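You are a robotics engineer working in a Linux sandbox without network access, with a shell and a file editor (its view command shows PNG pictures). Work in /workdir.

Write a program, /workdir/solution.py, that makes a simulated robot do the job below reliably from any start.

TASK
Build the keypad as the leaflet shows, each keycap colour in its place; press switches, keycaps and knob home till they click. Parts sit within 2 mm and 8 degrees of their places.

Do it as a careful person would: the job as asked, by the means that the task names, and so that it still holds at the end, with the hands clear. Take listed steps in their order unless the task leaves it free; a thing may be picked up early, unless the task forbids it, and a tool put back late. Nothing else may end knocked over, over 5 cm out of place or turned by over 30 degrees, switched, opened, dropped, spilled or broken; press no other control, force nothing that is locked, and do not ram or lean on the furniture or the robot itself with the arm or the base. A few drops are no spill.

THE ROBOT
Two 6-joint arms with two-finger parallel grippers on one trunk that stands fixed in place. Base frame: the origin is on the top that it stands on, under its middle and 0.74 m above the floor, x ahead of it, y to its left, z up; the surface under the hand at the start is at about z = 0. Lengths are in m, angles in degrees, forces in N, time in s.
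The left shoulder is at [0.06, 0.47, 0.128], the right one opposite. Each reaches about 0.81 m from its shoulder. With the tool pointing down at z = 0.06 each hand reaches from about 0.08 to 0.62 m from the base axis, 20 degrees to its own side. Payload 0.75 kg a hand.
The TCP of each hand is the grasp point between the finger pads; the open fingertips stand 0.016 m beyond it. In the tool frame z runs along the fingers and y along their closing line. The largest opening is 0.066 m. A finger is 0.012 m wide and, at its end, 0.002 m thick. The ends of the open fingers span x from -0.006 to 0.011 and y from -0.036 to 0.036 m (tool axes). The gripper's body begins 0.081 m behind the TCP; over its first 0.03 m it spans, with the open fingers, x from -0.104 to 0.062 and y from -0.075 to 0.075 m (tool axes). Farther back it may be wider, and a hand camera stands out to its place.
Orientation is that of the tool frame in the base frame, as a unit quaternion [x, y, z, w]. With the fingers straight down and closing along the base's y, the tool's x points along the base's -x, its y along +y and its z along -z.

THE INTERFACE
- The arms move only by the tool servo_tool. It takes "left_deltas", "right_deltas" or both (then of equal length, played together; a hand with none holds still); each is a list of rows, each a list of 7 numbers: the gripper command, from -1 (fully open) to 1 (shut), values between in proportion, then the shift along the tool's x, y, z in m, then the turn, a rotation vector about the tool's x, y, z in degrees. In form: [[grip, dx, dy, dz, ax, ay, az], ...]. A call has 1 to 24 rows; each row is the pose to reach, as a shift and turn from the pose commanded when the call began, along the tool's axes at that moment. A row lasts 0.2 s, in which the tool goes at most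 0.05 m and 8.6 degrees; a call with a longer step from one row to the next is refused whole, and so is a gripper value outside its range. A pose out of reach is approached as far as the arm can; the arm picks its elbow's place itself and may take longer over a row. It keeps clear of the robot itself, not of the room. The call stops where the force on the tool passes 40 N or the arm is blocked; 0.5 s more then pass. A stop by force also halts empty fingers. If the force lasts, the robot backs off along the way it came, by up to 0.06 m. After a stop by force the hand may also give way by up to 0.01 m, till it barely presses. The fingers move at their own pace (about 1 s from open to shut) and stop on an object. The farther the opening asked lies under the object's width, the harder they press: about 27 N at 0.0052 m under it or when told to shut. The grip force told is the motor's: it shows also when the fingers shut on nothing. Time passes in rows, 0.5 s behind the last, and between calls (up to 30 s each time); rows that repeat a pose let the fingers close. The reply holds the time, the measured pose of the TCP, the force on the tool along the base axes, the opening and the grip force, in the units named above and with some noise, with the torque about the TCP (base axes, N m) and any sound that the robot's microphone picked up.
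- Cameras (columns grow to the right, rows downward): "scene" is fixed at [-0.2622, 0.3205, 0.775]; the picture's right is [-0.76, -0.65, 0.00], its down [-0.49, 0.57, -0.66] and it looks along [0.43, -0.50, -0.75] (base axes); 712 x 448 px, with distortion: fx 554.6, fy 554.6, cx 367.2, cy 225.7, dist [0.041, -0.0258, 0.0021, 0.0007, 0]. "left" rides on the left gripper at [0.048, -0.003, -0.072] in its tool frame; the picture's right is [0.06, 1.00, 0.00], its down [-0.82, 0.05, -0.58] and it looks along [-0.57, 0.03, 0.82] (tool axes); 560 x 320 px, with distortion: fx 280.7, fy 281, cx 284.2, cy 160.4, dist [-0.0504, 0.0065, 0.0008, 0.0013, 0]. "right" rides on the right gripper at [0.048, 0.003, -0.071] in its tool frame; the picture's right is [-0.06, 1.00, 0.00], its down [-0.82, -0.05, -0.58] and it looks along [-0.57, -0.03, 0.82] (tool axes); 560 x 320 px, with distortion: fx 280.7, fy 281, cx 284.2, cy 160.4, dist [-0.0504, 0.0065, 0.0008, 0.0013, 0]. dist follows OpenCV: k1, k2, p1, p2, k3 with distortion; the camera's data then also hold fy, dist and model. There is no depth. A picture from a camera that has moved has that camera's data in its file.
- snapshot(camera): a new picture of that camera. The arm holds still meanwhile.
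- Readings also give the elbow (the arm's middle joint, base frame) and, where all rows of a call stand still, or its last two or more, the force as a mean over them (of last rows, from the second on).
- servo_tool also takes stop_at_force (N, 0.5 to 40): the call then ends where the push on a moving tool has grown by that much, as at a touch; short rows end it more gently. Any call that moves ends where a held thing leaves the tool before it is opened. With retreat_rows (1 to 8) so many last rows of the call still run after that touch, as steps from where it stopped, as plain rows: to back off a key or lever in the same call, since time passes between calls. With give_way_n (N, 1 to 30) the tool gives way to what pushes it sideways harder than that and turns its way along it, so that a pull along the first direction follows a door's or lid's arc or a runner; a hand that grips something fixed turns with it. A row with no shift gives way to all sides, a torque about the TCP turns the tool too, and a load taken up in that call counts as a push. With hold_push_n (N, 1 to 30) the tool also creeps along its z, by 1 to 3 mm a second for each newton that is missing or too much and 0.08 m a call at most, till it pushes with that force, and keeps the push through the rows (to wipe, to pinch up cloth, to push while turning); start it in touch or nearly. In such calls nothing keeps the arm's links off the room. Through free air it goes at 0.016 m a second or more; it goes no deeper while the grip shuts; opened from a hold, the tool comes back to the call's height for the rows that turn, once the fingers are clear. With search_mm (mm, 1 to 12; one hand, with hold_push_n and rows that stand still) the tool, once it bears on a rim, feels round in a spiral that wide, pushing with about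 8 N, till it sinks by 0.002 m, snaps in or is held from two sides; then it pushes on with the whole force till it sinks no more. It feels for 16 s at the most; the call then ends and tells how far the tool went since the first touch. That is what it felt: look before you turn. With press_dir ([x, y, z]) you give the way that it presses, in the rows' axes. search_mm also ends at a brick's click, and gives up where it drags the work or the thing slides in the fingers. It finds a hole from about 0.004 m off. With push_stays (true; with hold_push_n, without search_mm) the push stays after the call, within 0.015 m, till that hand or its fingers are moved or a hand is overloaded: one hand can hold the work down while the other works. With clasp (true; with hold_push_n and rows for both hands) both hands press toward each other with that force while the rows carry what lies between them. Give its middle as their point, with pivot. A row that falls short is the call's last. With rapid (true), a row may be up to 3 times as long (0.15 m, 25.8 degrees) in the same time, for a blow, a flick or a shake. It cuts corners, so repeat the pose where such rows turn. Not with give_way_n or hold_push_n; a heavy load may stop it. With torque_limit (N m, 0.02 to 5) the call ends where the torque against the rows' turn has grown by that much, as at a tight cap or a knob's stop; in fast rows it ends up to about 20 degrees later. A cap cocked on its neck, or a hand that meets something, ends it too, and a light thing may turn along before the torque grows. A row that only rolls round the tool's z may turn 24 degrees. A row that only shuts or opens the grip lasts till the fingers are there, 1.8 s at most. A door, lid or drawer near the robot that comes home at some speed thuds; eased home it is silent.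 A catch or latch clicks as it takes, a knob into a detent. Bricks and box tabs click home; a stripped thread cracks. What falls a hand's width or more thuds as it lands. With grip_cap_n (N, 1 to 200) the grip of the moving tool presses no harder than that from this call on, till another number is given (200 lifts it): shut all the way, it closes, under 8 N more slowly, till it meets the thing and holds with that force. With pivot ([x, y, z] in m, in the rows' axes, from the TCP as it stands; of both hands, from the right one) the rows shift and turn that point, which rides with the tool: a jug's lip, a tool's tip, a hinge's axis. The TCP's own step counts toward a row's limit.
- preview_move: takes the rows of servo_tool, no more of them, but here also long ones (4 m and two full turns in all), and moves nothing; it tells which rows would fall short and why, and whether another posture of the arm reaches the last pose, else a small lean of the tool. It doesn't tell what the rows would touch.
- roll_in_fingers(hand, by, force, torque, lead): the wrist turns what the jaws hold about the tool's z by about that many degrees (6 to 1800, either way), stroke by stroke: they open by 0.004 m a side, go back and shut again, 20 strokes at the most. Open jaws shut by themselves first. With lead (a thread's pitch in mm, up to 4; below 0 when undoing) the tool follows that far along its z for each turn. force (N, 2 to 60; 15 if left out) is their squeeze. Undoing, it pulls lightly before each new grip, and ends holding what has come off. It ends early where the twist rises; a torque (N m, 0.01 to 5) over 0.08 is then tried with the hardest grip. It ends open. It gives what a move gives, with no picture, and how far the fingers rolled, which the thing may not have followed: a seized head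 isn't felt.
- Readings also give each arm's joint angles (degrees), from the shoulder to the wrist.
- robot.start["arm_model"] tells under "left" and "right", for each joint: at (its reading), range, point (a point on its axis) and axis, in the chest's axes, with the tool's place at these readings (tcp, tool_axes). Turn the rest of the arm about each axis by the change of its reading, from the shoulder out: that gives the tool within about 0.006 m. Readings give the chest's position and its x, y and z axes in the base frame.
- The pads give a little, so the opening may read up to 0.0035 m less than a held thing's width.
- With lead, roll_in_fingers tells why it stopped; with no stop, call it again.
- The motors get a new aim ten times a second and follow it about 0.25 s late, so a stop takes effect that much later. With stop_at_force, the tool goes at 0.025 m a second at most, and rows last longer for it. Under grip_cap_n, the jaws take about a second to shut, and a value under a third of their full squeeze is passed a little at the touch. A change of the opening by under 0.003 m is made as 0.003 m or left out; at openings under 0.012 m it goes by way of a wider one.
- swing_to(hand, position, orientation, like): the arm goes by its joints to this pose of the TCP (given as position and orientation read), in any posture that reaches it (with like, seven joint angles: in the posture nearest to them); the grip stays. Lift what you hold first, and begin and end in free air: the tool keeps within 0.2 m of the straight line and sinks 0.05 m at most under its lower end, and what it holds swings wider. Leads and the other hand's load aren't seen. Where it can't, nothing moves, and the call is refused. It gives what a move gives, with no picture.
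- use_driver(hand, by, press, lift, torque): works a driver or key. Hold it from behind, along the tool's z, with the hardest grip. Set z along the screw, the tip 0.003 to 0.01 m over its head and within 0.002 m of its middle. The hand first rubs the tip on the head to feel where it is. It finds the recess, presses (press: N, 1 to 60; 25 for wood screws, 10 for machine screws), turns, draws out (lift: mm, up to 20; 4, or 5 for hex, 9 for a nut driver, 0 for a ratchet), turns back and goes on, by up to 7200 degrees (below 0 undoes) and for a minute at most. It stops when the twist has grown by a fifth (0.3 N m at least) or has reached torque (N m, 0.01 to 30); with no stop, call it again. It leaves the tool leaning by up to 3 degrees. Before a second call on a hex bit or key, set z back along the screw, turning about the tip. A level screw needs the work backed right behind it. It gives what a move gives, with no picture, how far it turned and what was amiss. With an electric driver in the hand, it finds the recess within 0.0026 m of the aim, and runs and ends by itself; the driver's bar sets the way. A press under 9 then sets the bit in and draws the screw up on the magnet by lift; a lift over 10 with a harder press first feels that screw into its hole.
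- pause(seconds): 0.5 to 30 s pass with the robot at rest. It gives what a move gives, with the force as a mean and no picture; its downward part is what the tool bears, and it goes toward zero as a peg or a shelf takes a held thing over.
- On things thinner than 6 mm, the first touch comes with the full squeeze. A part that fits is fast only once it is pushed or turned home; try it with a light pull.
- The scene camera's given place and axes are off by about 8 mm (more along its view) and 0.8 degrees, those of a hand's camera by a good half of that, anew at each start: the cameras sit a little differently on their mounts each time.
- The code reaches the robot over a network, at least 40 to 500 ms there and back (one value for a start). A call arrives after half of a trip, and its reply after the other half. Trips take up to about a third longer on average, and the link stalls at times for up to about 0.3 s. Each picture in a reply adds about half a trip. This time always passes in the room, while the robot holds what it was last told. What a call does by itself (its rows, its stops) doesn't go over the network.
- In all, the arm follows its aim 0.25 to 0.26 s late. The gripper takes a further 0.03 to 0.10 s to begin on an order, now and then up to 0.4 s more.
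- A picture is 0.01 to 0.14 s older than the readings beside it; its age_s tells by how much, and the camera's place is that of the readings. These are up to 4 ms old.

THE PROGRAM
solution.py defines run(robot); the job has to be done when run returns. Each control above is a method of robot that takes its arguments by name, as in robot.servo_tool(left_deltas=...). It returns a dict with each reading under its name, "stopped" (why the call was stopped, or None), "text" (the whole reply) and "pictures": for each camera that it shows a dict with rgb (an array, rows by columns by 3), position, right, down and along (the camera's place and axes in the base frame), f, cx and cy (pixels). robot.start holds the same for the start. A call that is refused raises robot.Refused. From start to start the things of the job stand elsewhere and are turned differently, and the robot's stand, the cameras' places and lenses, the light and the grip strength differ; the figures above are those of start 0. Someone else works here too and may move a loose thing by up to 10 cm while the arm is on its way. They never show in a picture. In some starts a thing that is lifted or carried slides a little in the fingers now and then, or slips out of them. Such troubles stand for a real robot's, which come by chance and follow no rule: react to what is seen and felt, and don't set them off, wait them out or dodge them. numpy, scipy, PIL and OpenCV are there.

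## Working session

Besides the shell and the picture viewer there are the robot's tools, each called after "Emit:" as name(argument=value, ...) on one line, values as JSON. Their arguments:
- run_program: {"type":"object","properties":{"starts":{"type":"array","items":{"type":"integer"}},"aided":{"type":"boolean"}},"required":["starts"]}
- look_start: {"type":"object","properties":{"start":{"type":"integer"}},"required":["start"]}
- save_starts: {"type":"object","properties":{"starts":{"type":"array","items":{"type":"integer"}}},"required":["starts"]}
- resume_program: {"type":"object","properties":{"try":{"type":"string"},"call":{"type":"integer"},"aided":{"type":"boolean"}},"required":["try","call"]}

Start 0 reads:
time_s: 0.0
left_position: [0.352, 0.0418, 0.2138]
left_orientation: [0.0, 1.0, 0.007, -0.004]
left_wrist_force: [-1.1, 1.1, -1.2]
left_torque: [0.04, -0.03, 0.05]
left_gripper_width: 0.066
left_finger_force: 0.1
left_joint angles: [55.7, 39.1, 0.0, 33.4, 0.0, 108.4, 55.6]
left_elbow: [0.193, 0.2761, 0.3229]
right_position: [0.4292, -0.3216, 0.2166]
right_orientation: [-0.002, 1.0, -0.002, -0.003]
right_wrist_force: [-0.1, -0.1, 1.3]
right_torque: [0.0, 0.03, 0.01]
right_gripper_width: 0.066
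right_finger_force: 0.0
right_joint angles: [21.9, 7.7, 0.0, 82.5, 0.0, 90.2, 21.7]
right_elbow: [0.1519, -0.4329, 0.4169]
chest position: [-0.0, -0.0001, 0.1281]
chest axes: [[1.0, 0.0004, 0.0], [-0.0004, 1.0, 0.0], [0.0, 0.0, 1.0]]
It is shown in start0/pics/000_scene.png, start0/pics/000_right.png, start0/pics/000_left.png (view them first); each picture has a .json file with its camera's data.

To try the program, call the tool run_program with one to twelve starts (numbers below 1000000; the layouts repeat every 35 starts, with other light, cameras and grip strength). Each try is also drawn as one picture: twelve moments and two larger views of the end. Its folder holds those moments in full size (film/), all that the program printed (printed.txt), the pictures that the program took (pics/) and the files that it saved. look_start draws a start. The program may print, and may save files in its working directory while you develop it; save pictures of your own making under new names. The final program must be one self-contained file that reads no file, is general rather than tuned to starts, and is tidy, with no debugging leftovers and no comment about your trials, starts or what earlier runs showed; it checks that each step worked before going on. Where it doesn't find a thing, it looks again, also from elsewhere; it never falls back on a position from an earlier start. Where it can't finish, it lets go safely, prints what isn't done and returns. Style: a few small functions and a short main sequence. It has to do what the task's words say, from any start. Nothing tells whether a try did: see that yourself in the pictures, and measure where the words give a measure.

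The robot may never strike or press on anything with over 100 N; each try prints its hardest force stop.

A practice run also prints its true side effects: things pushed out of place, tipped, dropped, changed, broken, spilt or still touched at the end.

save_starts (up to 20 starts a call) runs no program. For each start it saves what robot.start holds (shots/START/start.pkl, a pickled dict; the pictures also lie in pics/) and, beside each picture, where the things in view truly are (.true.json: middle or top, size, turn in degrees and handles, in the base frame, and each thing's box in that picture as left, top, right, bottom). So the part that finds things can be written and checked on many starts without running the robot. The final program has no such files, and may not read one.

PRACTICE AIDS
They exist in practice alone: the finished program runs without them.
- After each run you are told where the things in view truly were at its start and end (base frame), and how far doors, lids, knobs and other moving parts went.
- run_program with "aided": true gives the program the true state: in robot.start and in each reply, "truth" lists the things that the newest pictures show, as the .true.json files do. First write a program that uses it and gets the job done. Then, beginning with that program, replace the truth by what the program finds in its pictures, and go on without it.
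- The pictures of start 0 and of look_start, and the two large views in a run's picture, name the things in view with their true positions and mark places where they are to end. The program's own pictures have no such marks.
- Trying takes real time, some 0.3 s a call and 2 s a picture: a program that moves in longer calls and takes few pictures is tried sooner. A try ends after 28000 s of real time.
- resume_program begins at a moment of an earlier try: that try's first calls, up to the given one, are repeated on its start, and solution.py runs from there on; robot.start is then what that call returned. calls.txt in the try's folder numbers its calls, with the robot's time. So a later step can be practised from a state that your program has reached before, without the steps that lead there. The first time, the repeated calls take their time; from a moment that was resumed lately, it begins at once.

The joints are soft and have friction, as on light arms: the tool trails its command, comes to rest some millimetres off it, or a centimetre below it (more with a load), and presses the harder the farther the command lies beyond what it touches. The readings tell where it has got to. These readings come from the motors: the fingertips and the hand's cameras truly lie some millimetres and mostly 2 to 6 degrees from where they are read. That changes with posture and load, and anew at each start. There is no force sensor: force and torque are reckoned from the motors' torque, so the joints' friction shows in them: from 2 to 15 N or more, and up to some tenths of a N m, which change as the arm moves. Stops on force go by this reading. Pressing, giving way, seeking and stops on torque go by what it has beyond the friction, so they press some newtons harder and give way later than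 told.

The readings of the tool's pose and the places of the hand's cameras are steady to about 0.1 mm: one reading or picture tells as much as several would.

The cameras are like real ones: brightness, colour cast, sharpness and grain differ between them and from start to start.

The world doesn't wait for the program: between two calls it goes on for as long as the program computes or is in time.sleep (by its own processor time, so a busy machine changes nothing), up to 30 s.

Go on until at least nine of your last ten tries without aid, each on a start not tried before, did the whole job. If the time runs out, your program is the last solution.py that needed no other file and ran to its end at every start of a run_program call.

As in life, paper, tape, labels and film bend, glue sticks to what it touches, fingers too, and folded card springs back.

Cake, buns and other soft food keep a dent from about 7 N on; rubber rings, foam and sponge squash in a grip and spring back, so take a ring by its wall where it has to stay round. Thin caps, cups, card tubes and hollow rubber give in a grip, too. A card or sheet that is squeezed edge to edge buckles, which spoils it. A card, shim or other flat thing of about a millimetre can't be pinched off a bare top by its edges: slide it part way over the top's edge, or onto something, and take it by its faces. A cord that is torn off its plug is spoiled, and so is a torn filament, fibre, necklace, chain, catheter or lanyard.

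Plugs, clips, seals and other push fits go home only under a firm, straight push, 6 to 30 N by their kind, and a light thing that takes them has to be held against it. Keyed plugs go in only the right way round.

```bash
cd /workdir; ls -laR . | head -50; cat start0/pics/*.json; nproc; free -g; python3 -c "import cv2, numpy, scipy; print(cv2.__version__, numpy.__version__, scipy.__version__)"
```

```text
.:
total 16
drwxr-xr-x  4 agent agent 4096 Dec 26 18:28 .
drwxr-xr-x 22 root  root  4096 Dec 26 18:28 ..
drwxr-xr-x  2 agent agent 4096 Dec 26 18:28 pics
drwxr-xr-x  3 agent agent 4096 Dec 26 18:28 start0

./pics:
total 8
drwxr-xr-x 2 agent agent 4096 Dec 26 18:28 .
drwxr-xr-x 4 agent agent 4096 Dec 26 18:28 ..

./start0:
total 12
drwxr-xr-x 3 agent agent 4096 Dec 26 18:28 .
drwxr-xr-x 4 agent agent 4096 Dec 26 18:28 ..
drwxr-xr-x 2 agent agent 4096 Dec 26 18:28 pics

./start0/pics:
total 936
drwxr-xr-x 2 agent agent   4096 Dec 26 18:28 .
drwxr-xr-x 3 agent agent   4096 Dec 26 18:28 ..
-rw-r--r-- 1 agent agent    276 Jan  1  1970 000_left.json
-rw-r--r-- 1 agent agent 259884 Jan  1  1970 000_left.png
-rw-r--r-- 1 agent agent    278 Jan  1  1970 000_right.json
-rw-r--r-- 1 agent agent 256296 Jan  1  1970 000_right.png
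-rw-r--r-- 1 agent agent    275 Jan  1  1970 000_scene.json
-rw-r--r-- 1 agent agent 414212 Jan  1  1970 000_scene.png
{"position": [0.3043, 0.0374, 0.2861], "right": [-0.0593, 0.9982, 0.0156], "down": [0.8217, 0.0399, 0.5685], "along": [0.5668, 0.0465, -0.8225], "f": 280.7, "cx": 284.2, "cy": 160.4, "fy": 281.0, "dist": [-0.0504, 0.0065, 0.0008, 0.0013, 0], "model": "radial", "age_s": 0.033}{"position": [0.3822, -0.3193, 0.289], "right": [0.0567, 0.9984, -0.0013], "down": [0.8204, -0.0459, 0.5699], "along": [0.5689, -0.0334, -0.8218], "f": 280.7, "cx": 284.2, "cy": 160.4, "fy": 281.0, "dist": [-0.0504, 0.0065, 0.0008, 0.0013, 0], "model": "radial", "age_s": 0.035}{"position": [-0.2622, 0.3205, 0.775], "right": [-0.758, -0.6522, 0.0], "down": [-0.4875, 0.5666, -0.6643], "along": [0.4333, -0.5036, -0.7474], "f": 554.6, "cx": 367.2, "cy": 225.7, "fy": 554.6, "dist": [0.041, -0.0258, 0.0021, 0.0007, 0], "model": "radial", "age_s": 0.045}2
               total        used        free      shared  buff/cache   available
Mem:               3           0           3           0           0           3
Swap:              0           0           0
4.12.0 2.3.5 1.16.1
```

View /workdir/start0/pics/000_scene.png

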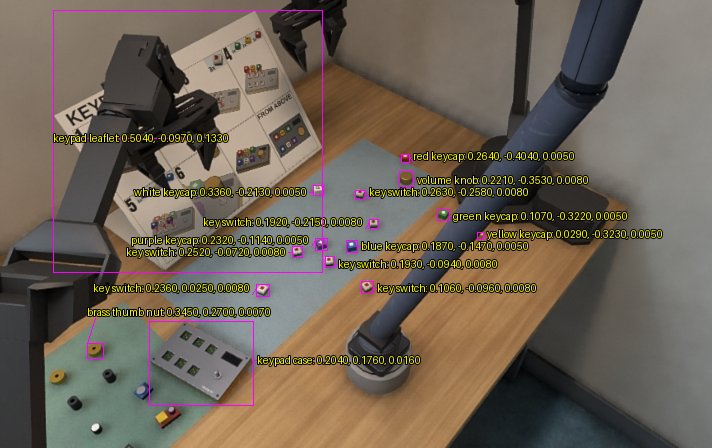

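View /workdir/start0/pics/000_right.png

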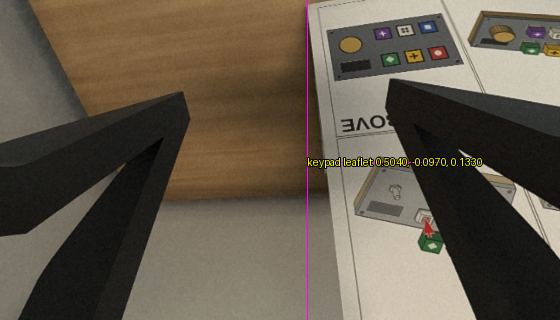

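View /workdir/start0/pics/000_left.png

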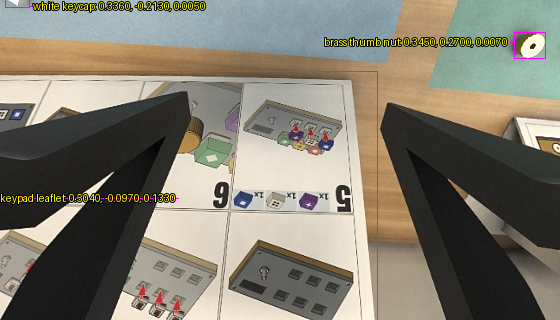

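Emit:
save_starts(starts=[0,1,2,3,4,5,6,7,8,9,10,11,12,13,14,15,16,17,18,19])

```text
shots/0: start.pkl, pics/000_scene.true.json, pics/000_right.true.json, pics/000_left.true.json
shots/1: start.pkl, pics/000_scene.true.json, pics/000_right.true.json, pics/000_left.true.json
shots/2: start.pkl, pics/000_scene.true.json, pics/000_right.true.json, pics/000_left.true.json
shots/3: start.pkl, pics/000_scene.true.json, pics/000_right.true.json, pics/000_left.true.json
shots/4: start.pkl, pics/000_scene.true.json, pics/000_right.true.json, pics/000_left.true.json
shots/5: start.pkl, pics/000_scene.true.json, pics/000_right.true.json, pics/000_left.true.json
shots/6: start.pkl, pics/000_scene.true.json, pics/000_right.true.json, pics/000_left.true.json
shots/7: start.pkl, pics/000_scene.true.json, pics/000_right.true.json, pics/000_left.true.json
shots/8: start.pkl, pics/000_scene.true.json, pics/000_right.true.json, pics/000_left.true.json
shots/9: start.pkl, pics/000_scene.true.json, pics/000_right.true.json, pics/000_left.true.json
shots/10: start.pkl, pics/000_scene.true.json, pics/000_right.true.json, pics/000_left.true.json
shots/11: start.pkl, pics/000_scene.true.json, pics/000_right.true.json, pics/000_left.true.json
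shots/12: start.pkl, pics/000_scene.true.json, pics/000_right.true.json, pics/000_left.true.json
shots/13: start.pkl, pics/000_scene.true.json, pics/000_right.true.json, pics/000_left.true.json
shots/14: start.pkl, pics/000_scene.true.json, pics/000_right.true.json, pics/000_left.true.json
shots/15: start.pkl, pics/000_scene.true.json, pics/000_right.true.json, pics/000_left.true.json
shots/16: start.pkl, pics/000_scene.true.json, pics/000_right.true.json, pics/000_left.true.json
shots/17: start.pkl, pics/000_scene.true.json, pics/000_right.true.json, pics/000_left.true.json
shots/18: start.pkl, pics/000_scene.true.json, pics/000_right.true.json, pics/000_left.true.json
shots/19: start.pkl, pics/000_scene.true.json, pics/000_right.true.json, pics/000_left.true.json
```

Emit:
look_start(start=1)

```text
time_s: 0.0
left_position: [0.3966, 0.4698, 0.2475]
left_orientation: [0.002, 1.0, 0.001, -0.004]
left_wrist_force: [0.2, 0.6, 0.4]
left_torque: [0.0, 0.04, 0.01]
left_gripper_width: 0.0659
left_finger_force: 0.0
left_joint angles: [0.1, -4.0, 0.0, 90.9, -0.1, 93.6, -0.2]
left_elbow: [0.0988, 0.4699, 0.431]
right_position: [0.3224, -0.377, 0.2526]
right_orientation: [0.0, 1.0, -0.002, -0.003]
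right_wrist_force: [0.2, 0.1, -0.9]
right_torque: [-0.03, 0.01, 0.0]
right_gripper_width: 0.0659
right_finger_force: 0.1
right_joint angles: [19.6, -14.8, 0.0, 101.2, -0.1, 94.2, 19.5]
right_elbow: [0.0419, -0.4758, 0.433]
chest position: [0.0, 0.0002, 0.1281]
chest axes: [[1.0, 0.0, 0.0], [0.0, 1.0, 0.0], [0.0, 0.0, 1.0]]
pictures: runs/002_start1/pics/000_scene.png, runs/002_start1/pics/000_right.png, runs/002_start1/pics/000_left.png
```

Emit:
save_starts(starts=[20,21,22,23,24,25,26,27,28,29,30,31,32,33,34])

```text
shots/20: start.pkl, pics/000_scene.true.json, pics/000_right.true.json, pics/000_left.true.json
shots/21: start.pkl, pics/000_scene.true.json, pics/000_right.true.json, pics/000_left.true.json
shots/22: start.pkl, pics/000_scene.true.json, pics/000_right.true.json, pics/000_left.true.json
shots/23: start.pkl, pics/000_scene.true.json, pics/000_right.true.json, pics/000_left.true.json
shots/24: start.pkl, pics/000_scene.true.json, pics/000_right.true.json, pics/000_left.true.json
shots/25: start.pkl, pics/000_scene.true.json, pics/000_right.true.json, pics/000_left.true.json
shots/26: start.pkl, pics/000_scene.true.json, pics/000_right.true.json, pics/000_left.true.json
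shots/27: start.pkl, pics/000_scene.true.json, pics/000_right.true.json, pics/000_left.true.json
shots/28: start.pkl, pics/000_scene.true.json, pics/000_right.true.json, pics/000_left.true.json
shots/29: start.pkl, pics/000_scene.true.json, pics/000_right.true.json, pics/000_left.true.json
shots/30: start.pkl, pics/000_scene.true.json, pics/000_right.true.json, pics/000_left.true.json
shots/31: start.pkl, pics/000_scene.true.json, pics/000_right.true.json, pics/000_left.true.json
shots/32: start.pkl, pics/000_scene.true.json, pics/000_right.true.json, pics/000_left.true.json
shots/33: start.pkl, pics/000_scene.true.json, pics/000_right.true.json, pics/000_left.true.json
shots/34: start.pkl, pics/000_scene.true.json, pics/000_right.true.json, pics/000_left.true.json
```

```bash
cd /workdir; ls shots/0 shots/0/pics; cat shots/0/pics/000_scene.true.json; echo; python3 -c "
import pickle
d=pickle.load(open('shots/0/start.pkl','rb'))
for k,v in d.items():
    if k=='pictures':
        for c,p in v.items():
            print(c,{a:(b if a!='rgb' else b.shape) for a,b in p.items()})
    else: print(k,repr(v))
"
```

```text
shots/0:
pics
start.pkl

shots/0/pics:
000_left.json
000_left.png
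000_left.true.json
000_right.json
000_right.png
000_right.true.json
000_scene.json
000_scene.png
000_scene.true.json
{"time_s": 0.0, "things": [{"name": "keypad case", "centre": [0.204, 0.176, 0.016], "size": [0.132, 0.078, 0.032], "yaw": -168.0, "tilt": 0, "foot_top_z": [0.0, 0.032], "box": [149, 321, 253, 405]}, {"name": "key switch", "centre": [0.192, -0.215, 0.008], "size": [0.016, 0.016, 0.015], "yaw": -46.0, "tilt": 0, "foot_top_z": [0.0, 0.015], "box": [369, 219, 378, 228]}, {"name": "red keycap", "centre": [0.264, -0.404, 0.005], "size": [0.018, 0.018, 0.01], "yaw": 129.0, "tilt": 0, "foot_top_z": [0.0, 0.01], "box": [401, 154, 409, 162]}, {"name": "key switch", "centre": [0.106, -0.096, 0.008], "size": [0.016, 0.016, 0.015], "yaw": -104.0, "tilt": 0, "foot_top_z": [0.0, 0.015], "box": [361, 281, 373, 293]}, {"name": "yellow keycap", "centre": [0.029, -0.323, 0.005], "size": [0.018, 0.018, 0.01], "yaw": -45.0, "tilt": 0, "foot_top_z": [0.0, 0.01], "box": [477, 232, 483, 239]}, {"name": "key switch", "centre": [0.236, 0.025, 0.008], "size": [0.016, 0.016, 0.015], "yaw": 14.0, "tilt": 0, "foot_top_z": [0.0, 0.015], "box": [256, 284, 269, 296]}, {"name": "green keycap", "centre": [0.107, -0.322, 0.005], "size": [0.018, 0.018, 0.01], "yaw": -168.0, "tilt": 0, "foot_top_z": [0.0, 0.01], "box": [437, 209, 449, 220]}, {"name": "key switch", "centre": [0.263, -0.258, 0.008], "size": [0.016, 0.016, 0.015], "yaw": 113.0, "tilt": 0, "foot_top_z": [0.0, 0.015], "box": [355, 190, 365, 199]}, {"name": "blue keycap", "centre": [0.187, -0.147, 0.005], "size": [0.018, 0.018, 0.01], "yaw": -125.0, "tilt": 0, "foot_top_z": [0.0, 0.01], "box": [346, 240, 357, 252]}, {"name": "key switch", "centre": [0.193, -0.094, 0.008], "size": [0.016, 0.016, 0.015], "yaw": -43.0, "tilt": 0, "foot_top_z":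 [0.0, 0.015], "box": [325, 256, 334, 267]}, {"name": "white keycap", "centre": [0.336, -0.213, 0.005], "size": [0.018, 0.018, 0.01], "yaw": 56.0, "tilt": 0, "foot_top_z": [0.0, 0.01], "box": [313, 185, 323, 195]}, {"name": "key switch", "centre": [0.252, -0.072, 0.008], "size": [0.016, 0.016, 0.015], "yaw": -30.0, "tilt": 0, "foot_top_z": [0.0, 0.015], "box": [292, 246, 302, 257]}, {"name": "purple keycap", "centre": [0.232, -0.114, 0.005], "size": [0.018, 0.018, 0.01], "yaw": 154.0, "tilt": 0, "foot_top_z": [0.0, 0.01], "box": [315, 238, 327, 250]}, {"name": "volume knob", "centre": [0.221, -0.353, 0.008], "size": [0.026, 0.026, 0.016], "yaw": 14.0, "tilt": 0, "foot_top_z": [0.0, 0.016], "box": [399, 171, 413, 186]}, {"name": "keypad leaflet", "centre": [0.504, -0.097, 0.133], "size": [0.42, 0.193, 0.265], "yaw": -87.0, "tilt": 0, "foot_top_z": [0.0, 0.265], "box": [53, 10, 322, 272]}, {"name": "brass thumb nut", "centre": [0.345, 0.27, 0.007], "size": [0.021, 0.021, 0.013], "yaw": -90.0, "tilt": 0, "foot_top_z": [0.0, 0.013], "box": [87, 343, 103, 358]}]}
stopped None
text 'time_s: 0.0\nleft_position: [0.352, 0.0418, 0.2138]\nleft_orientation: [0.0, 1.0, 0.007, -0.004]\nleft_wrist_force: [-1.1, 1.1, -1.2]\nleft_torque: [0.04, -0.03, 0.05]\nleft_gripper_width: 0.066\nleft_finger_force: 0.1\nleft_joint angles: [55.7, 39.1, 0.0, 33.4, 0.0, 108.4, 55.6]\nleft_elbow: [0.193, 0.2761, 0.3229]\nright_position: [0.4292, -0.3216, 0.2166]\nright_orientation: [-0.002, 1.0, -0.002, -0.003]\nright_wrist_force: [-0.1, -0.1, 1.3]\nright_torque: [0.0, 0.03, 0.01]\nright_gripper_width: 0.066\nright_finger_force: 0.0\nright_joint angles: [21.9, 7.7, 0.0, 82.5, 0.0, 90.2, 21.7]\nright_elbow: [0.1519, -0.4329, 0.4169]\nchest position: [-0.0, -0.0001, 0.1281]\nchest axes: [[1.0, 0.0004, 0.0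], [-0.0004, 1.0, 0.0], [0.0, 0.0, 1.0]]'
time_s 0.0
left_position [0.352, 0.0418, 0.2138]
left_orientation [0.0, 1.0, 0.007, -0.004]
left_wrist_force [-1.1, 1.1, -1.2]
left_torque [0.04, -0.03, 0.05]
left_gripper_width 0.066
left_finger_force 0.1
left_joint angles [55.7, 39.1, 0.0, 33.4, 0.0, 108.4, 55.6]
left_elbow [0.193, 0.2761, 0.3229]
right_position [0.4292, -0.3216, 0.2166]
right_orientation [-0.002, 1.0, -0.002, -0.003]
right_wrist_force [-0.1, -0.1, 1.3]
right_torque [0.0, 0.03, 0.01]
right_gripper_width 0.066
right_finger_force 0.0
right_joint angles [21.9, 7.7, 0.0, 82.5, 0.0, 90.2, 21.7]
right_elbow [0.1519, -0.4329, 0.4169]
chest position [-0.0, -0.0001, 0.1281]
chest axes [[1.0, 0.0004, 0.0], [-0.0004, 1.0, 0.0], [0.0, 0.0, 1.0]]
scene {'position': array([-0.2622,  0.3205,  0.775 ]), 'right': array([-0.758 , -0.6522,  0.    ]), 'down': array([-0.4875,  0.5666, -0.6643]), 'along': array([ 0.4333, -0.5036, -0.7474]), 'f': 554.6, 'cx': 367.2, 'cy': 225.7, 'fy': 554.6, 'dist': array([ 0.041 , -0.0258,  0.0021,  0.0007,  0.    ]), 'model': 'radial', 'age_s': 0.045, 'rgb': (448, 712, 3)}
right {'position': array([ 0.3822, -0.3193,  0.289 ]), 'right': array([ 0.0567,  0.9984, -0.0013]), 'down': array([ 0.8204, -0.0459,  0.5699]), 'along': array([ 0.5689, -0.0334, -0.8218]), 'f': 280.7, 'cx': 284.2, 'cy': 160.4, 'fy': 281.0, 'dist': array([-0.0504,  0.0065,  0.0008,  0.0013,  0.    ]), 'model': 'radial', 'age_s': 0.035, 'rgb': (320, 560, 3)}
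left {'position': array([0.3043, 0.0374, 0.2861]), 'right': array([-0.0593,  0.9982,  0.0156]), 'down': array([0.8217, 0.0399, 0.5685]), 'along': array([ 0.5668,  0.0465, -0.8225]), 'f': 280.7, 'cx': 284.2, 'cy': 160.4, 'fy': 281.0, 'dist': array([-0.0504,  0.0065,  0.0008,  0.0013,  0.    ]), 'model': 'radial', 'age_s': 0.033, 'rgb': (320, 560, 3)}
arm_model {'left': {'at': [55.72, 39.11, 0.0, 33.38, 0.01, 108.44, 55.61], 'range': [[-175.0, 175.0], [-104.0, 70.0], [0.0, 0.0], [2.0, 178.0], [-175.0, 175.0], [-105.0, 126.0], [-175.0, 175.0]], 'point': [[0.06, 0.47, -0.048], [0.06, 0.47, 0.0], [0.06, 0.47, 0.0], [0.1926, 0.2755, 0.1953], [0.3001, 0.1179, 0.2555], [0.3538, 0.0391, 0.2856], [0.3528, 0.0405, 0.1808]], 'axis': [[0.0, 0.0, -1.0], [0.8262, 0.5633, 0.0], [0.0, 0.0, 0.0], [0.8262, 0.5633, 0.0], [-0.5372, 0.7879, -0.301], [0.8263, 0.5633, -0.0002], [0.0092, -0.0132, 0.9999]], 'slides': [False, False, False, False, False, False, False], 'tcp': [0.352, 0.0417, 0.0858], 'tool_axes': [[-1.0, 0.0011, 0.0084], [0.0012, 0.9999, 0.0132], [-0.0084, 0.0132, -0.9999]]}, 'right': {'at': [21.9, 7.7, 0.0, 82.5, 0.0, 90.24, 21.72], 'range': [[-175.0, 175.0], [-104.0, 70.0], [0.0, 0.0], [2.0, 178.0], [-175.0, 175.0], [-105.0, 126.0], [-175.0, 175.0]], 'point': [[0.06, -0.47, -0.048], [0.06, -0.47, 0.0], [0.06, -0.47, 0.0], [0.152, -0.433, 0.2894], [0.3376, -0.3584, 0.2887], [0.4304, -0.3211, 0.2883], [0.4296, -0.3214, 0.1836]], 'axis': [[0.0, 0.0, 1.0], [-0.373, 0.9278, 0.0], [0.0, 0.0, 0.0], [-0.373, 0.9278, 0.0], [0.9278, 0.373, -0.0035], [-0.373, 0.9278, 0.0], [-0.0071, -0.0028, -1.0]], 'slides': [False, False, False, False, False, False, False], 'tcp': [0.429, -0.3217, 0.0886], 'tool_axes': [[-1.0, -0.0023, 0.0063], [-0.0023, 1.0, -0.0028], [-0.0063, -0.0028, -1.0]]}}
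```

View /workdir/runs/002_start1/pics/000_scene.png

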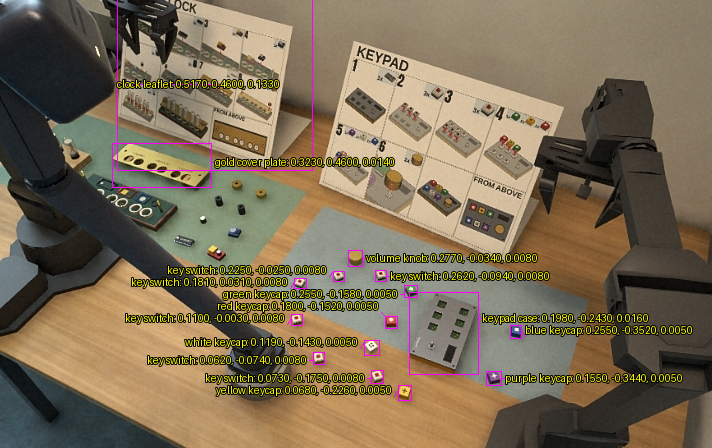

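```bash
cd /workdir; mkdir -p tools out; cat > tools/sheet.py <<'E'
import pickle, numpy as np, cv2, sys
for k in range(6):
    ims=[]
    for s in range(k*6,k*6+6):
        if s<35:
            d=pickle.load(open(f'shots/{s}/start.pkl','rb'))
            im=d['pictures']['scene']['rgb'][:,:,::-1].copy()
            cv2.putText(im,str(s),(5,25),0,0.9,(0,255,255),2)
            print(s,im.shape,d['pictures']['scene']['position'],d['pictures']['scene']['f'],d['pictures']['left']['f'],d['pictures']['left']['rgb'].shape,d['left_position'],d['right_position'], d['arm_model']['left']['point'][1],d['chest position'])
        else: im=np.zeros((448,712,3),np.uint8)
        ims.append(cv2.resize(im,(712,448)))
    cv2.imwrite(f'out/sheet{k}.png',np.vstack([np.hstack(ims[i*2:i*2+2]) for i in range(3)]))
E
python3 tools/sheet.py
```

```text
0 (448, 712, 3) [-0.2622  0.3205  0.775 ] 554.6 280.7 (320, 560, 3) [0.352, 0.0418, 0.2138] [0.4292, -0.3216, 0.2166] [0.06, 0.47, 0.0] [-0.0, -0.0001, 0.1281]
1 (448, 712, 3) [-0.369  -0.3698  0.8877] 597.9 280.7 (320, 560, 3) [0.3966, 0.4698, 0.2475] [0.3224, -0.377, 0.2526] [0.06, 0.47, 0.0] [0.0, 0.0002, 0.1281]
2 (448, 712, 3) [-0.1579  0.4422  0.9176] 605.9 280.7 (320, 560, 3) [0.3955, 0.4704, 0.204] [0.2933, -0.4315, 0.3353] [0.06, 0.47, 0.0] [-0.0, 0.0001, 0.128]
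3 (448, 712, 3) [-0.0436  0.3582  1.0644] 605.9 280.7 (320, 560, 3) [0.3954, 0.4707, 0.2041] [0.2995, -0.3266, 0.3374] [0.06, 0.47, 0.0] [0.0001, -0.0001, 0.1279]
4 (448, 712, 3) [-0.0168  0.3689  0.7916] 605.9 280.7 (320, 560, 3) [0.29, -0.0079, 0.2137] [0.2587, -0.3288, 0.3361] [0.06, 0.47, 0.0] [0.0001, -0.0002, 0.1281]
5 (448, 712, 3) [-0.0956  0.0296  1.0995] 598.3 280.7 (320, 560, 3) [0.3961, 0.4698, 0.2488] [0.3392, -0.4243, 0.254] [0.06, 0.47, 0.0] [0.0001, -0.0, 0.1279]
6 (448, 712, 3) [0.0113 0.3489 0.6774] 571.0 280.7 (320, 560, 3) [0.3536, 0.0293, 0.2152] [0.3983, -0.3852, 0.2748] [0.06, 0.47, 0.0] [-0.0001, -0.0, 0.128]
7 (448, 712, 3) [-0.3048  0.2917  0.6989] 605.9 280.7 (320, 560, 3) [0.2898, -0.0016, 0.214] [0.3131, -0.404, 0.3213] [0.06, 0.47, 0.0] [-0.0001, 0.0, 0.128]
8 (448, 712, 3) [-0.0879  0.4313  0.9691] 605.9 280.7 (320, 560, 3) [0.3966, 0.471, 0.2708] [0.3107, -0.3836, 0.2757] [0.06, 0.47, 0.0] [0.0001, 0.0, 0.128]
9 (448, 712, 3) [-0.2647  0.5959  0.313 ] 605.9 280.7 (320, 560, 3) [0.2898, -0.0011, 0.2145] [0.3015, -0.3402, 0.3224] [0.06, 0.47, 0.0] [-0.0, 0.0002, 0.1281]
10 (448, 712, 3) [-0.2178  0.3291  0.6914] 604.5 280.7 (320, 560, 3) [0.3498, 0.055, 0.2137] [0.3067, -0.2847, 0.3204] [0.06, 0.47, 0.0] [0.0, -0.0003, 0.1279]
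11 (448, 712, 3) [-0.0622  0.4121  0.7356] 528.3 280.7 (320, 560, 3) [0.353, 0.0347, 0.2142] [0.3312, -0.367, 0.3031] [0.06, 0.47, 0.0] [0.0001, 0.0, 0.1279]
12 (448, 712, 3) [-0.0827  0.5033  0.9504] 605.9 280.7 (320, 560, 3) [0.3956, 0.4699, 0.2046] [0.2572, -0.3303, 0.3318] [0.06, 0.47, 0.0] [0.0, -0.0002, 0.1279]
13 (448, 712, 3) [-0.1207  0.5296  0.8933] 605.9 280.7 (320, 560, 3) [0.3959, 0.4707, 0.2393] [0.2742, -0.4105, 0.2447] [0.06, 0.47, 0.0] [0.0001, 0.0002, 0.128]
14 (448, 712, 3) [-0.2235  0.6433  0.8292] 605.9 280.7 (320, 560, 3) [0.3962, 0.4708, 0.2485] [0.3185, -0.4722, 0.2529] [0.06, 0.47, 0.0] [-0.0, -0.0, 0.128]
15 (448, 712, 3) [-0.2374  0.3523  0.7026] 553.3 280.7 (320, 560, 3) [0.2899, -0.0001, 0.2132] [0.3493, -0.3725, 0.2997] [0.06, 0.47, 0.0] [-0.0001, 0.0003, 0.1279]
16 (448, 712, 3) [-0.1189  0.4971  0.9557] 605.9 280.7 (320, 560, 3) [0.3958, 0.4707, 0.2041] [0.3421, -0.3924, 0.3145] [0.06, 0.47, 0.0] [-0.0001, 0.0001, 0.128]
17 (448, 712, 3) [-0.1569  0.5696  0.8814] 605.9 280.7 (320, 560, 3) [0.396, 0.4702, 0.2626] [0.3656, -0.4671, 0.2667] [0.06, 0.47, 0.0] [-0.0, 0.0, 0.1281]
18 (448, 712, 3) [ 0.0393 -0.3044  1.0073] 605.2 280.7 (320, 560, 3) [0.2904, -0.0036, 0.214] [0.3982, -0.4409, 0.2701] [0.06, 0.47, 0.0] [0.0, -0.0002, 0.1281]
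19 (448, 712, 3) [-0.0015  0.01    0.9534] 605.9 280.7 (320, 560, 3) [0.2897, 0.0169, 0.214] [0.2995, -0.2921, 0.3473] [0.06, 0.47, 0.0] [0.0, 0.0001, 0.128]
20 (448, 712, 3) [ 0.0046 -0.2844  0.9425] 605.9 280.7 (320, 560, 3) [0.29, -0.01, 0.208] [0.4163, -0.3629, 0.242] [0.06, 0.47, 0.0] [-0.0, 0.0001, 0.128]
21 (448, 712, 3) [-0.2645  0.7086  0.7114] 579.2 280.7 (320, 560, 3) [0.3956, 0.4707, 0.2037] [0.2496, -0.3823, 0.3321] [0.06, 0.47, 0.0] [0.0, 0.0, 0.1281]
22 (448, 712, 3) [-0.1864  0.7032  0.7607] 572.5 280.7 (320, 560, 3) [0.3963, 0.471, 0.2518] [0.3754, -0.4357, 0.2571] [0.06, 0.47, 0.0] [-0.0001, -0.0, 0.1278]
23 (448, 712, 3) [-0.1697  0.4941  0.9647] 605.9 280.7 (320, 560, 3) [0.3953, 0.4712, 0.2042] [0.2714, -0.3706, 0.3254] [0.06, 0.47, 0.0] [-0.0001, -0.0, 0.1279]
24 (448, 712, 3) [-0.1554  0.1811  0.747 ] 605.9 280.7 (320, 560, 3) [0.2901, 0.003, 0.2146] [0.335, -0.3274, 0.2933] [0.06, 0.47, 0.0] [-0.0, 0.0, 0.1281]
25 (448, 712, 3) [-0.2568  0.4895  0.9724] 605.9 280.7 (320, 560, 3) [0.3964, 0.4698, 0.2751] [0.3596, -0.458, 0.2792] [0.06, 0.47, 0.0] [-0.0001, -0.0, 0.1279]
26 (448, 712, 3) [-0.1414  0.4174  0.6257] 573.8 280.7 (320, 560, 3) [0.3533, 0.0291, 0.2117] [0.2928, -0.2996, 0.3236] [0.06, 0.47, 0.0] [-0.0001, -0.0, 0.1279]
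27 (448, 712, 3) [-0.299   0.5583  0.6942] 605.9 280.7 (320, 560, 3) [0.3965, 0.4696, 0.2481] [0.3891, -0.3806, 0.2526] [0.06, 0.47, 0.0] [0.0001, -0.0, 0.128]
28 (448, 712, 3) [0.0733 0.3613 0.8425] 539.2 280.7 (320, 560, 3) [0.3537, 0.0304, 0.2138] [0.307, -0.3213, 0.2909] [0.06, 0.47, 0.0] [-0.0002, 0.0, 0.1281]
29 (448, 712, 3) [-0.4693  0.506   0.4328] 605.9 280.7 (320, 560, 3) [0.2903, 0.0001, 0.2141] [0.3443, -0.4078, 0.3307] [0.06, 0.47, 0.0] [0.0, -0.0001, 0.1281]
30 (448, 712, 3) [-0.1434  0.4326  0.9594] 605.9 280.7 (320, 560, 3) [0.3953, 0.4704, 0.2039] [0.312, -0.4236, 0.3089] [0.06, 0.47, 0.0] [0.0, -0.0001, 0.1281]
31 (448, 712, 3) [-0.2065  0.3419  0.6474] 605.9 280.7 (320, 560, 3) [0.3422, 0.0926, 0.2153] [0.3091, -0.1736, 0.2853] [0.06, 0.47, 0.0] [0.0, -0.0, 0.1281]
32 (448, 712, 3) [-0.2444  0.3612  0.7183] 605.9 280.7 (320, 560, 3) [0.3288, 0.1328, 0.2152] [0.319, -0.1543, 0.2163] [0.06, 0.47, 0.0] [-0.0, 0.0, 0.1279]
33 (448, 712, 3) [-0.2142  0.6406  0.7717] 554.6 280.7 (320, 560, 3) [0.3954, 0.4704, 0.2045] [0.3862, -0.4609, 0.3051] [0.06, 0.47, 0.0] [0.0002, -0.0001, 0.128]
34 (448, 712, 3) [0.0655 0.2325 0.8033] 605.9 280.7 (320, 560, 3) [0.2902, -0.0025, 0.2123] [0.3057, -0.38, 0.2878] [0.06, 0.47, 0.0] [0.0001, 0.0001, 0.128]
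```

View /workdir/out/sheet0.png

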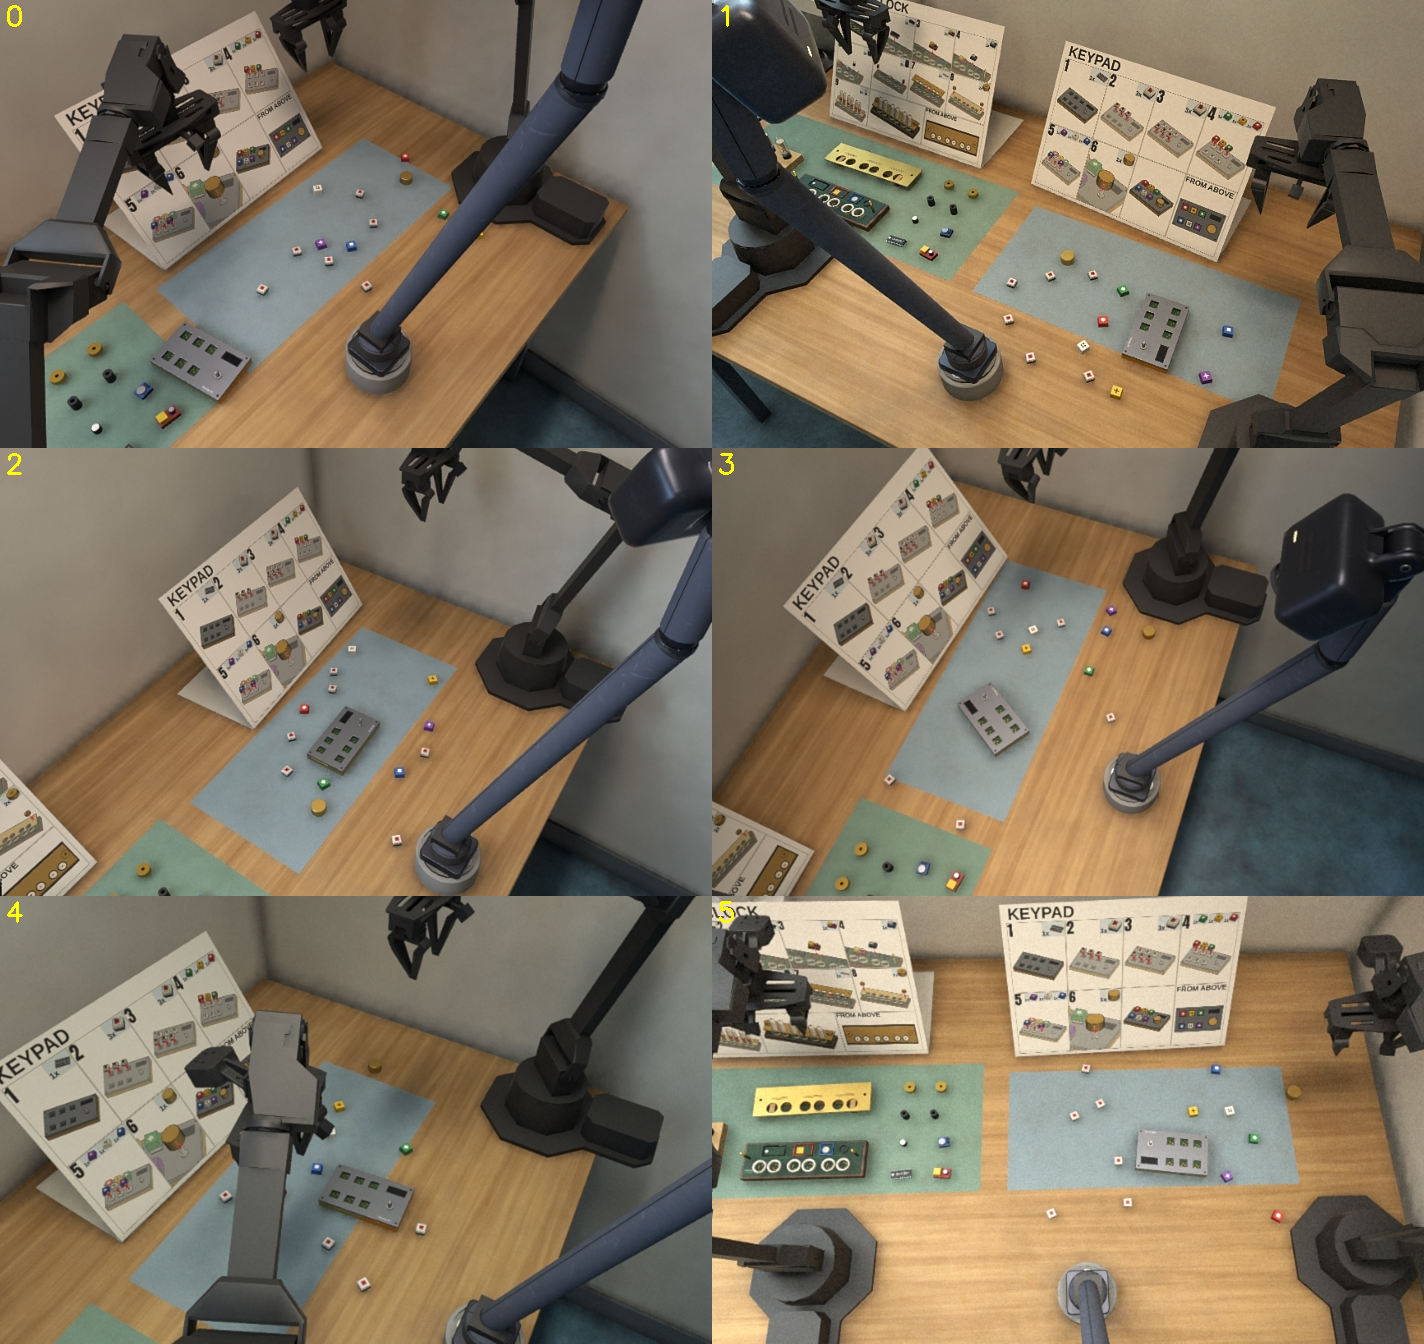

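View /workdir/out/sheet1.png

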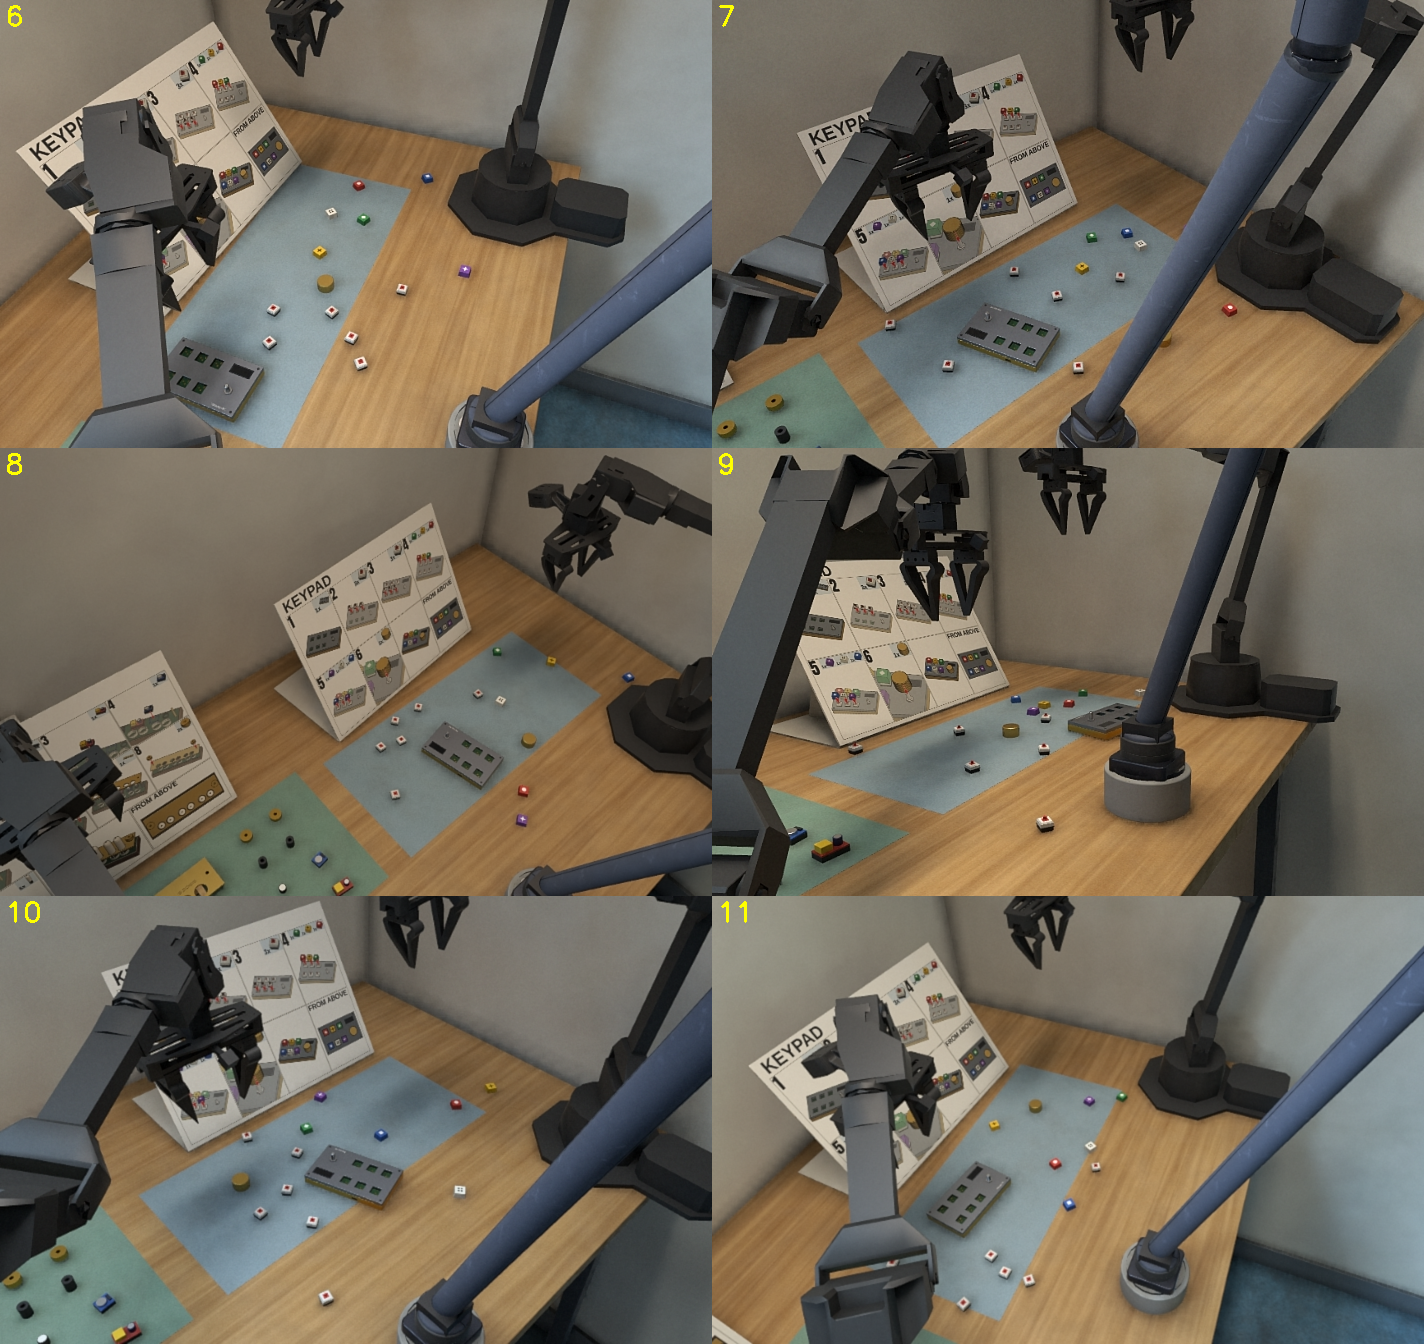

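View /workdir/out/sheet3.png

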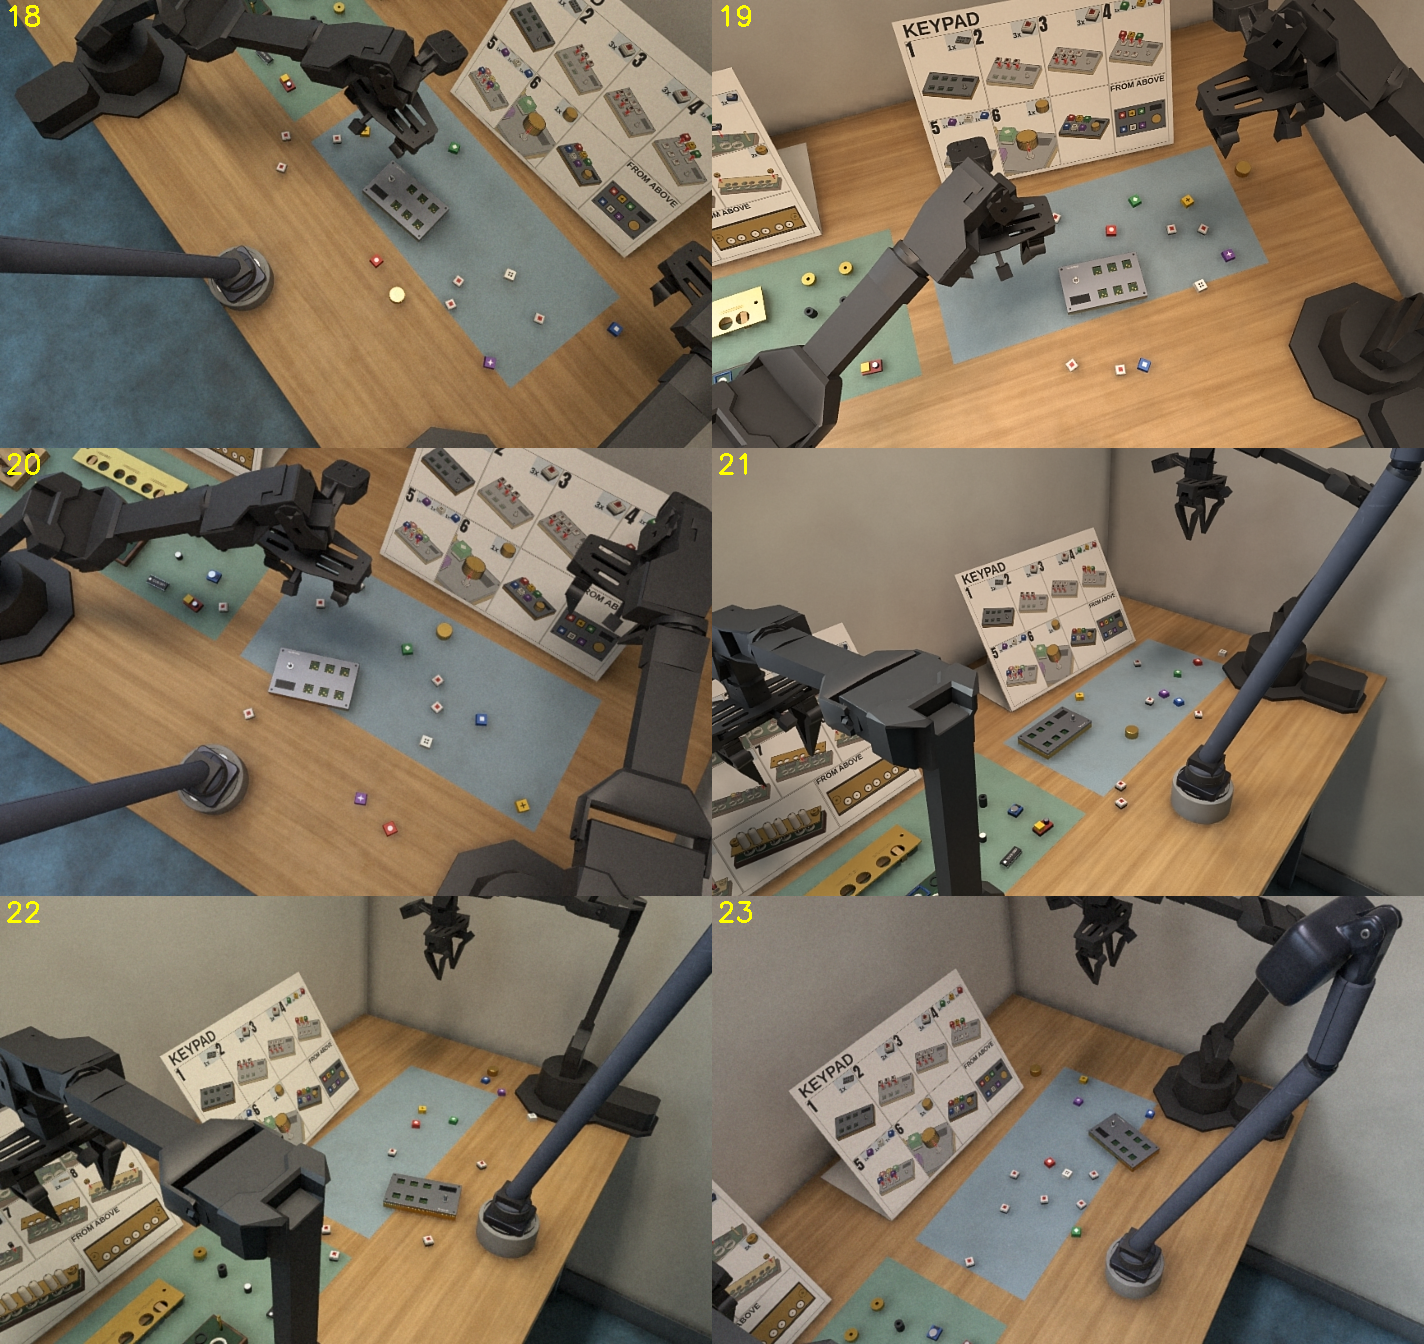

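```bash
cd /workdir; cat > tools/stats.py <<'E'
import json, numpy as np, cv2, glob
import collections
W=900
im=np.full((W,W+300,3),255,np.uint8)
def px(p): return (int(600-p[1]*1000), int(700-p[0]*1000))
names=collections.Counter()
for s in range(35):
    T={}
    for c in ['scene','left','right']:
        for t in json.load(open(f'shots/{s}/pics/000_{c}.true.json'))['things']:
            T[(t['name'],tuple(t['centre']))]=t
    T=list(T.values())
    for t in T: names[t['name']]+=1
    parts=[t for t in T if t['name'] in('key switch','volume knob') or 'keycap' in t['name']]
    case=[t for t in T if t['name']=='keypad case']
    lf=[t for t in T if t['name']=='keypad leaflet']
    P=np.array([t['centre'][:2] for t in parts])
    D=np.linalg.norm(P[:,None]-P[None],axis=2)+np.eye(len(P))
    c=case[0]; a=np.radians(c['yaw']); R=np.array([[np.cos(a),np.sin(a)],[-np.sin(a),np.cos(a)]])
    q=np.abs((P-c['centre'][:2])@R.T)-[0.066,0.039]
    dc=np.linalg.norm(np.maximum(q,0),axis=1)
    print(s,len(parts),'case',c['centre'],c['yaw'],'leaf',lf[0]['centre'],lf[0]['yaw'],'mind %.3f dcase %.3f'%(D.min(),dc.min()),'tilt',max(t['tilt'] for t in parts), 'dmast %.3f dR %.3f'%(np.linalg.norm(P,axis=1).min(),np.linalg.norm(P-[.06,-.47],axis=1).min()))
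    for t in parts:
        col=(0,0,255) if t['name']=='key switch' else (0,160,200) if 'knob' in t['name'] else (255,0,0)
        cv2.circle(im,px(t['centre']),4,col,-1)
    cv2.circle(im,px(c['centre']),8,(0,0,0),2)
    cv2.circle(im,px(lf[0]['centre']),8,(0,200,0),2)
for p in [(0,0),(.06,.47),(.06,-.47)]: cv2.circle(im,px(p),45,(0,0,0),2)
for x in np.arange(0,.61,.1): cv2.line(im,px((x,.6)),px((x,-.6)),(200,200,200))
for y in np.arange(-.6,.61,.1): cv2.line(im,px((0,y)),px((.6,y)),(200,200,200))
cv2.imwrite('out/stats.png',im)
print(names)
E
python3 tools/stats.py
```

```text
0 13 case [0.204, 0.176, 0.016] -168.0 leaf [0.504, -0.097, 0.133] -87.0 mind 0.044 dcase 0.115 tilt 0 dmast 0.143 dR 0.150Traceback (most recent call last):
  File "/workdir/tools/stats.py", line 22, in <module>
    print(s,len(parts),'case',c['centre'],c['yaw'],'leaf',lf[0]['centre'],lf[0]['yaw'],'mind %.3f dcase %.3f'%(D.min(),dc.min()),'tilt',max(t['tilt'] for t in parts), 'dmast %.3f dR %.3f'%(np.linalg.norm(P,axis=1).min(),np.linalg.norm(P-[.06,-.47],axis=1).min()))
                                                          ~~^^^
IndexError: list index out of range
```

View /workdir/out/stats.png

```text
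The path /workdir/out/stats.png does not exist. Please provide a valid path.
```

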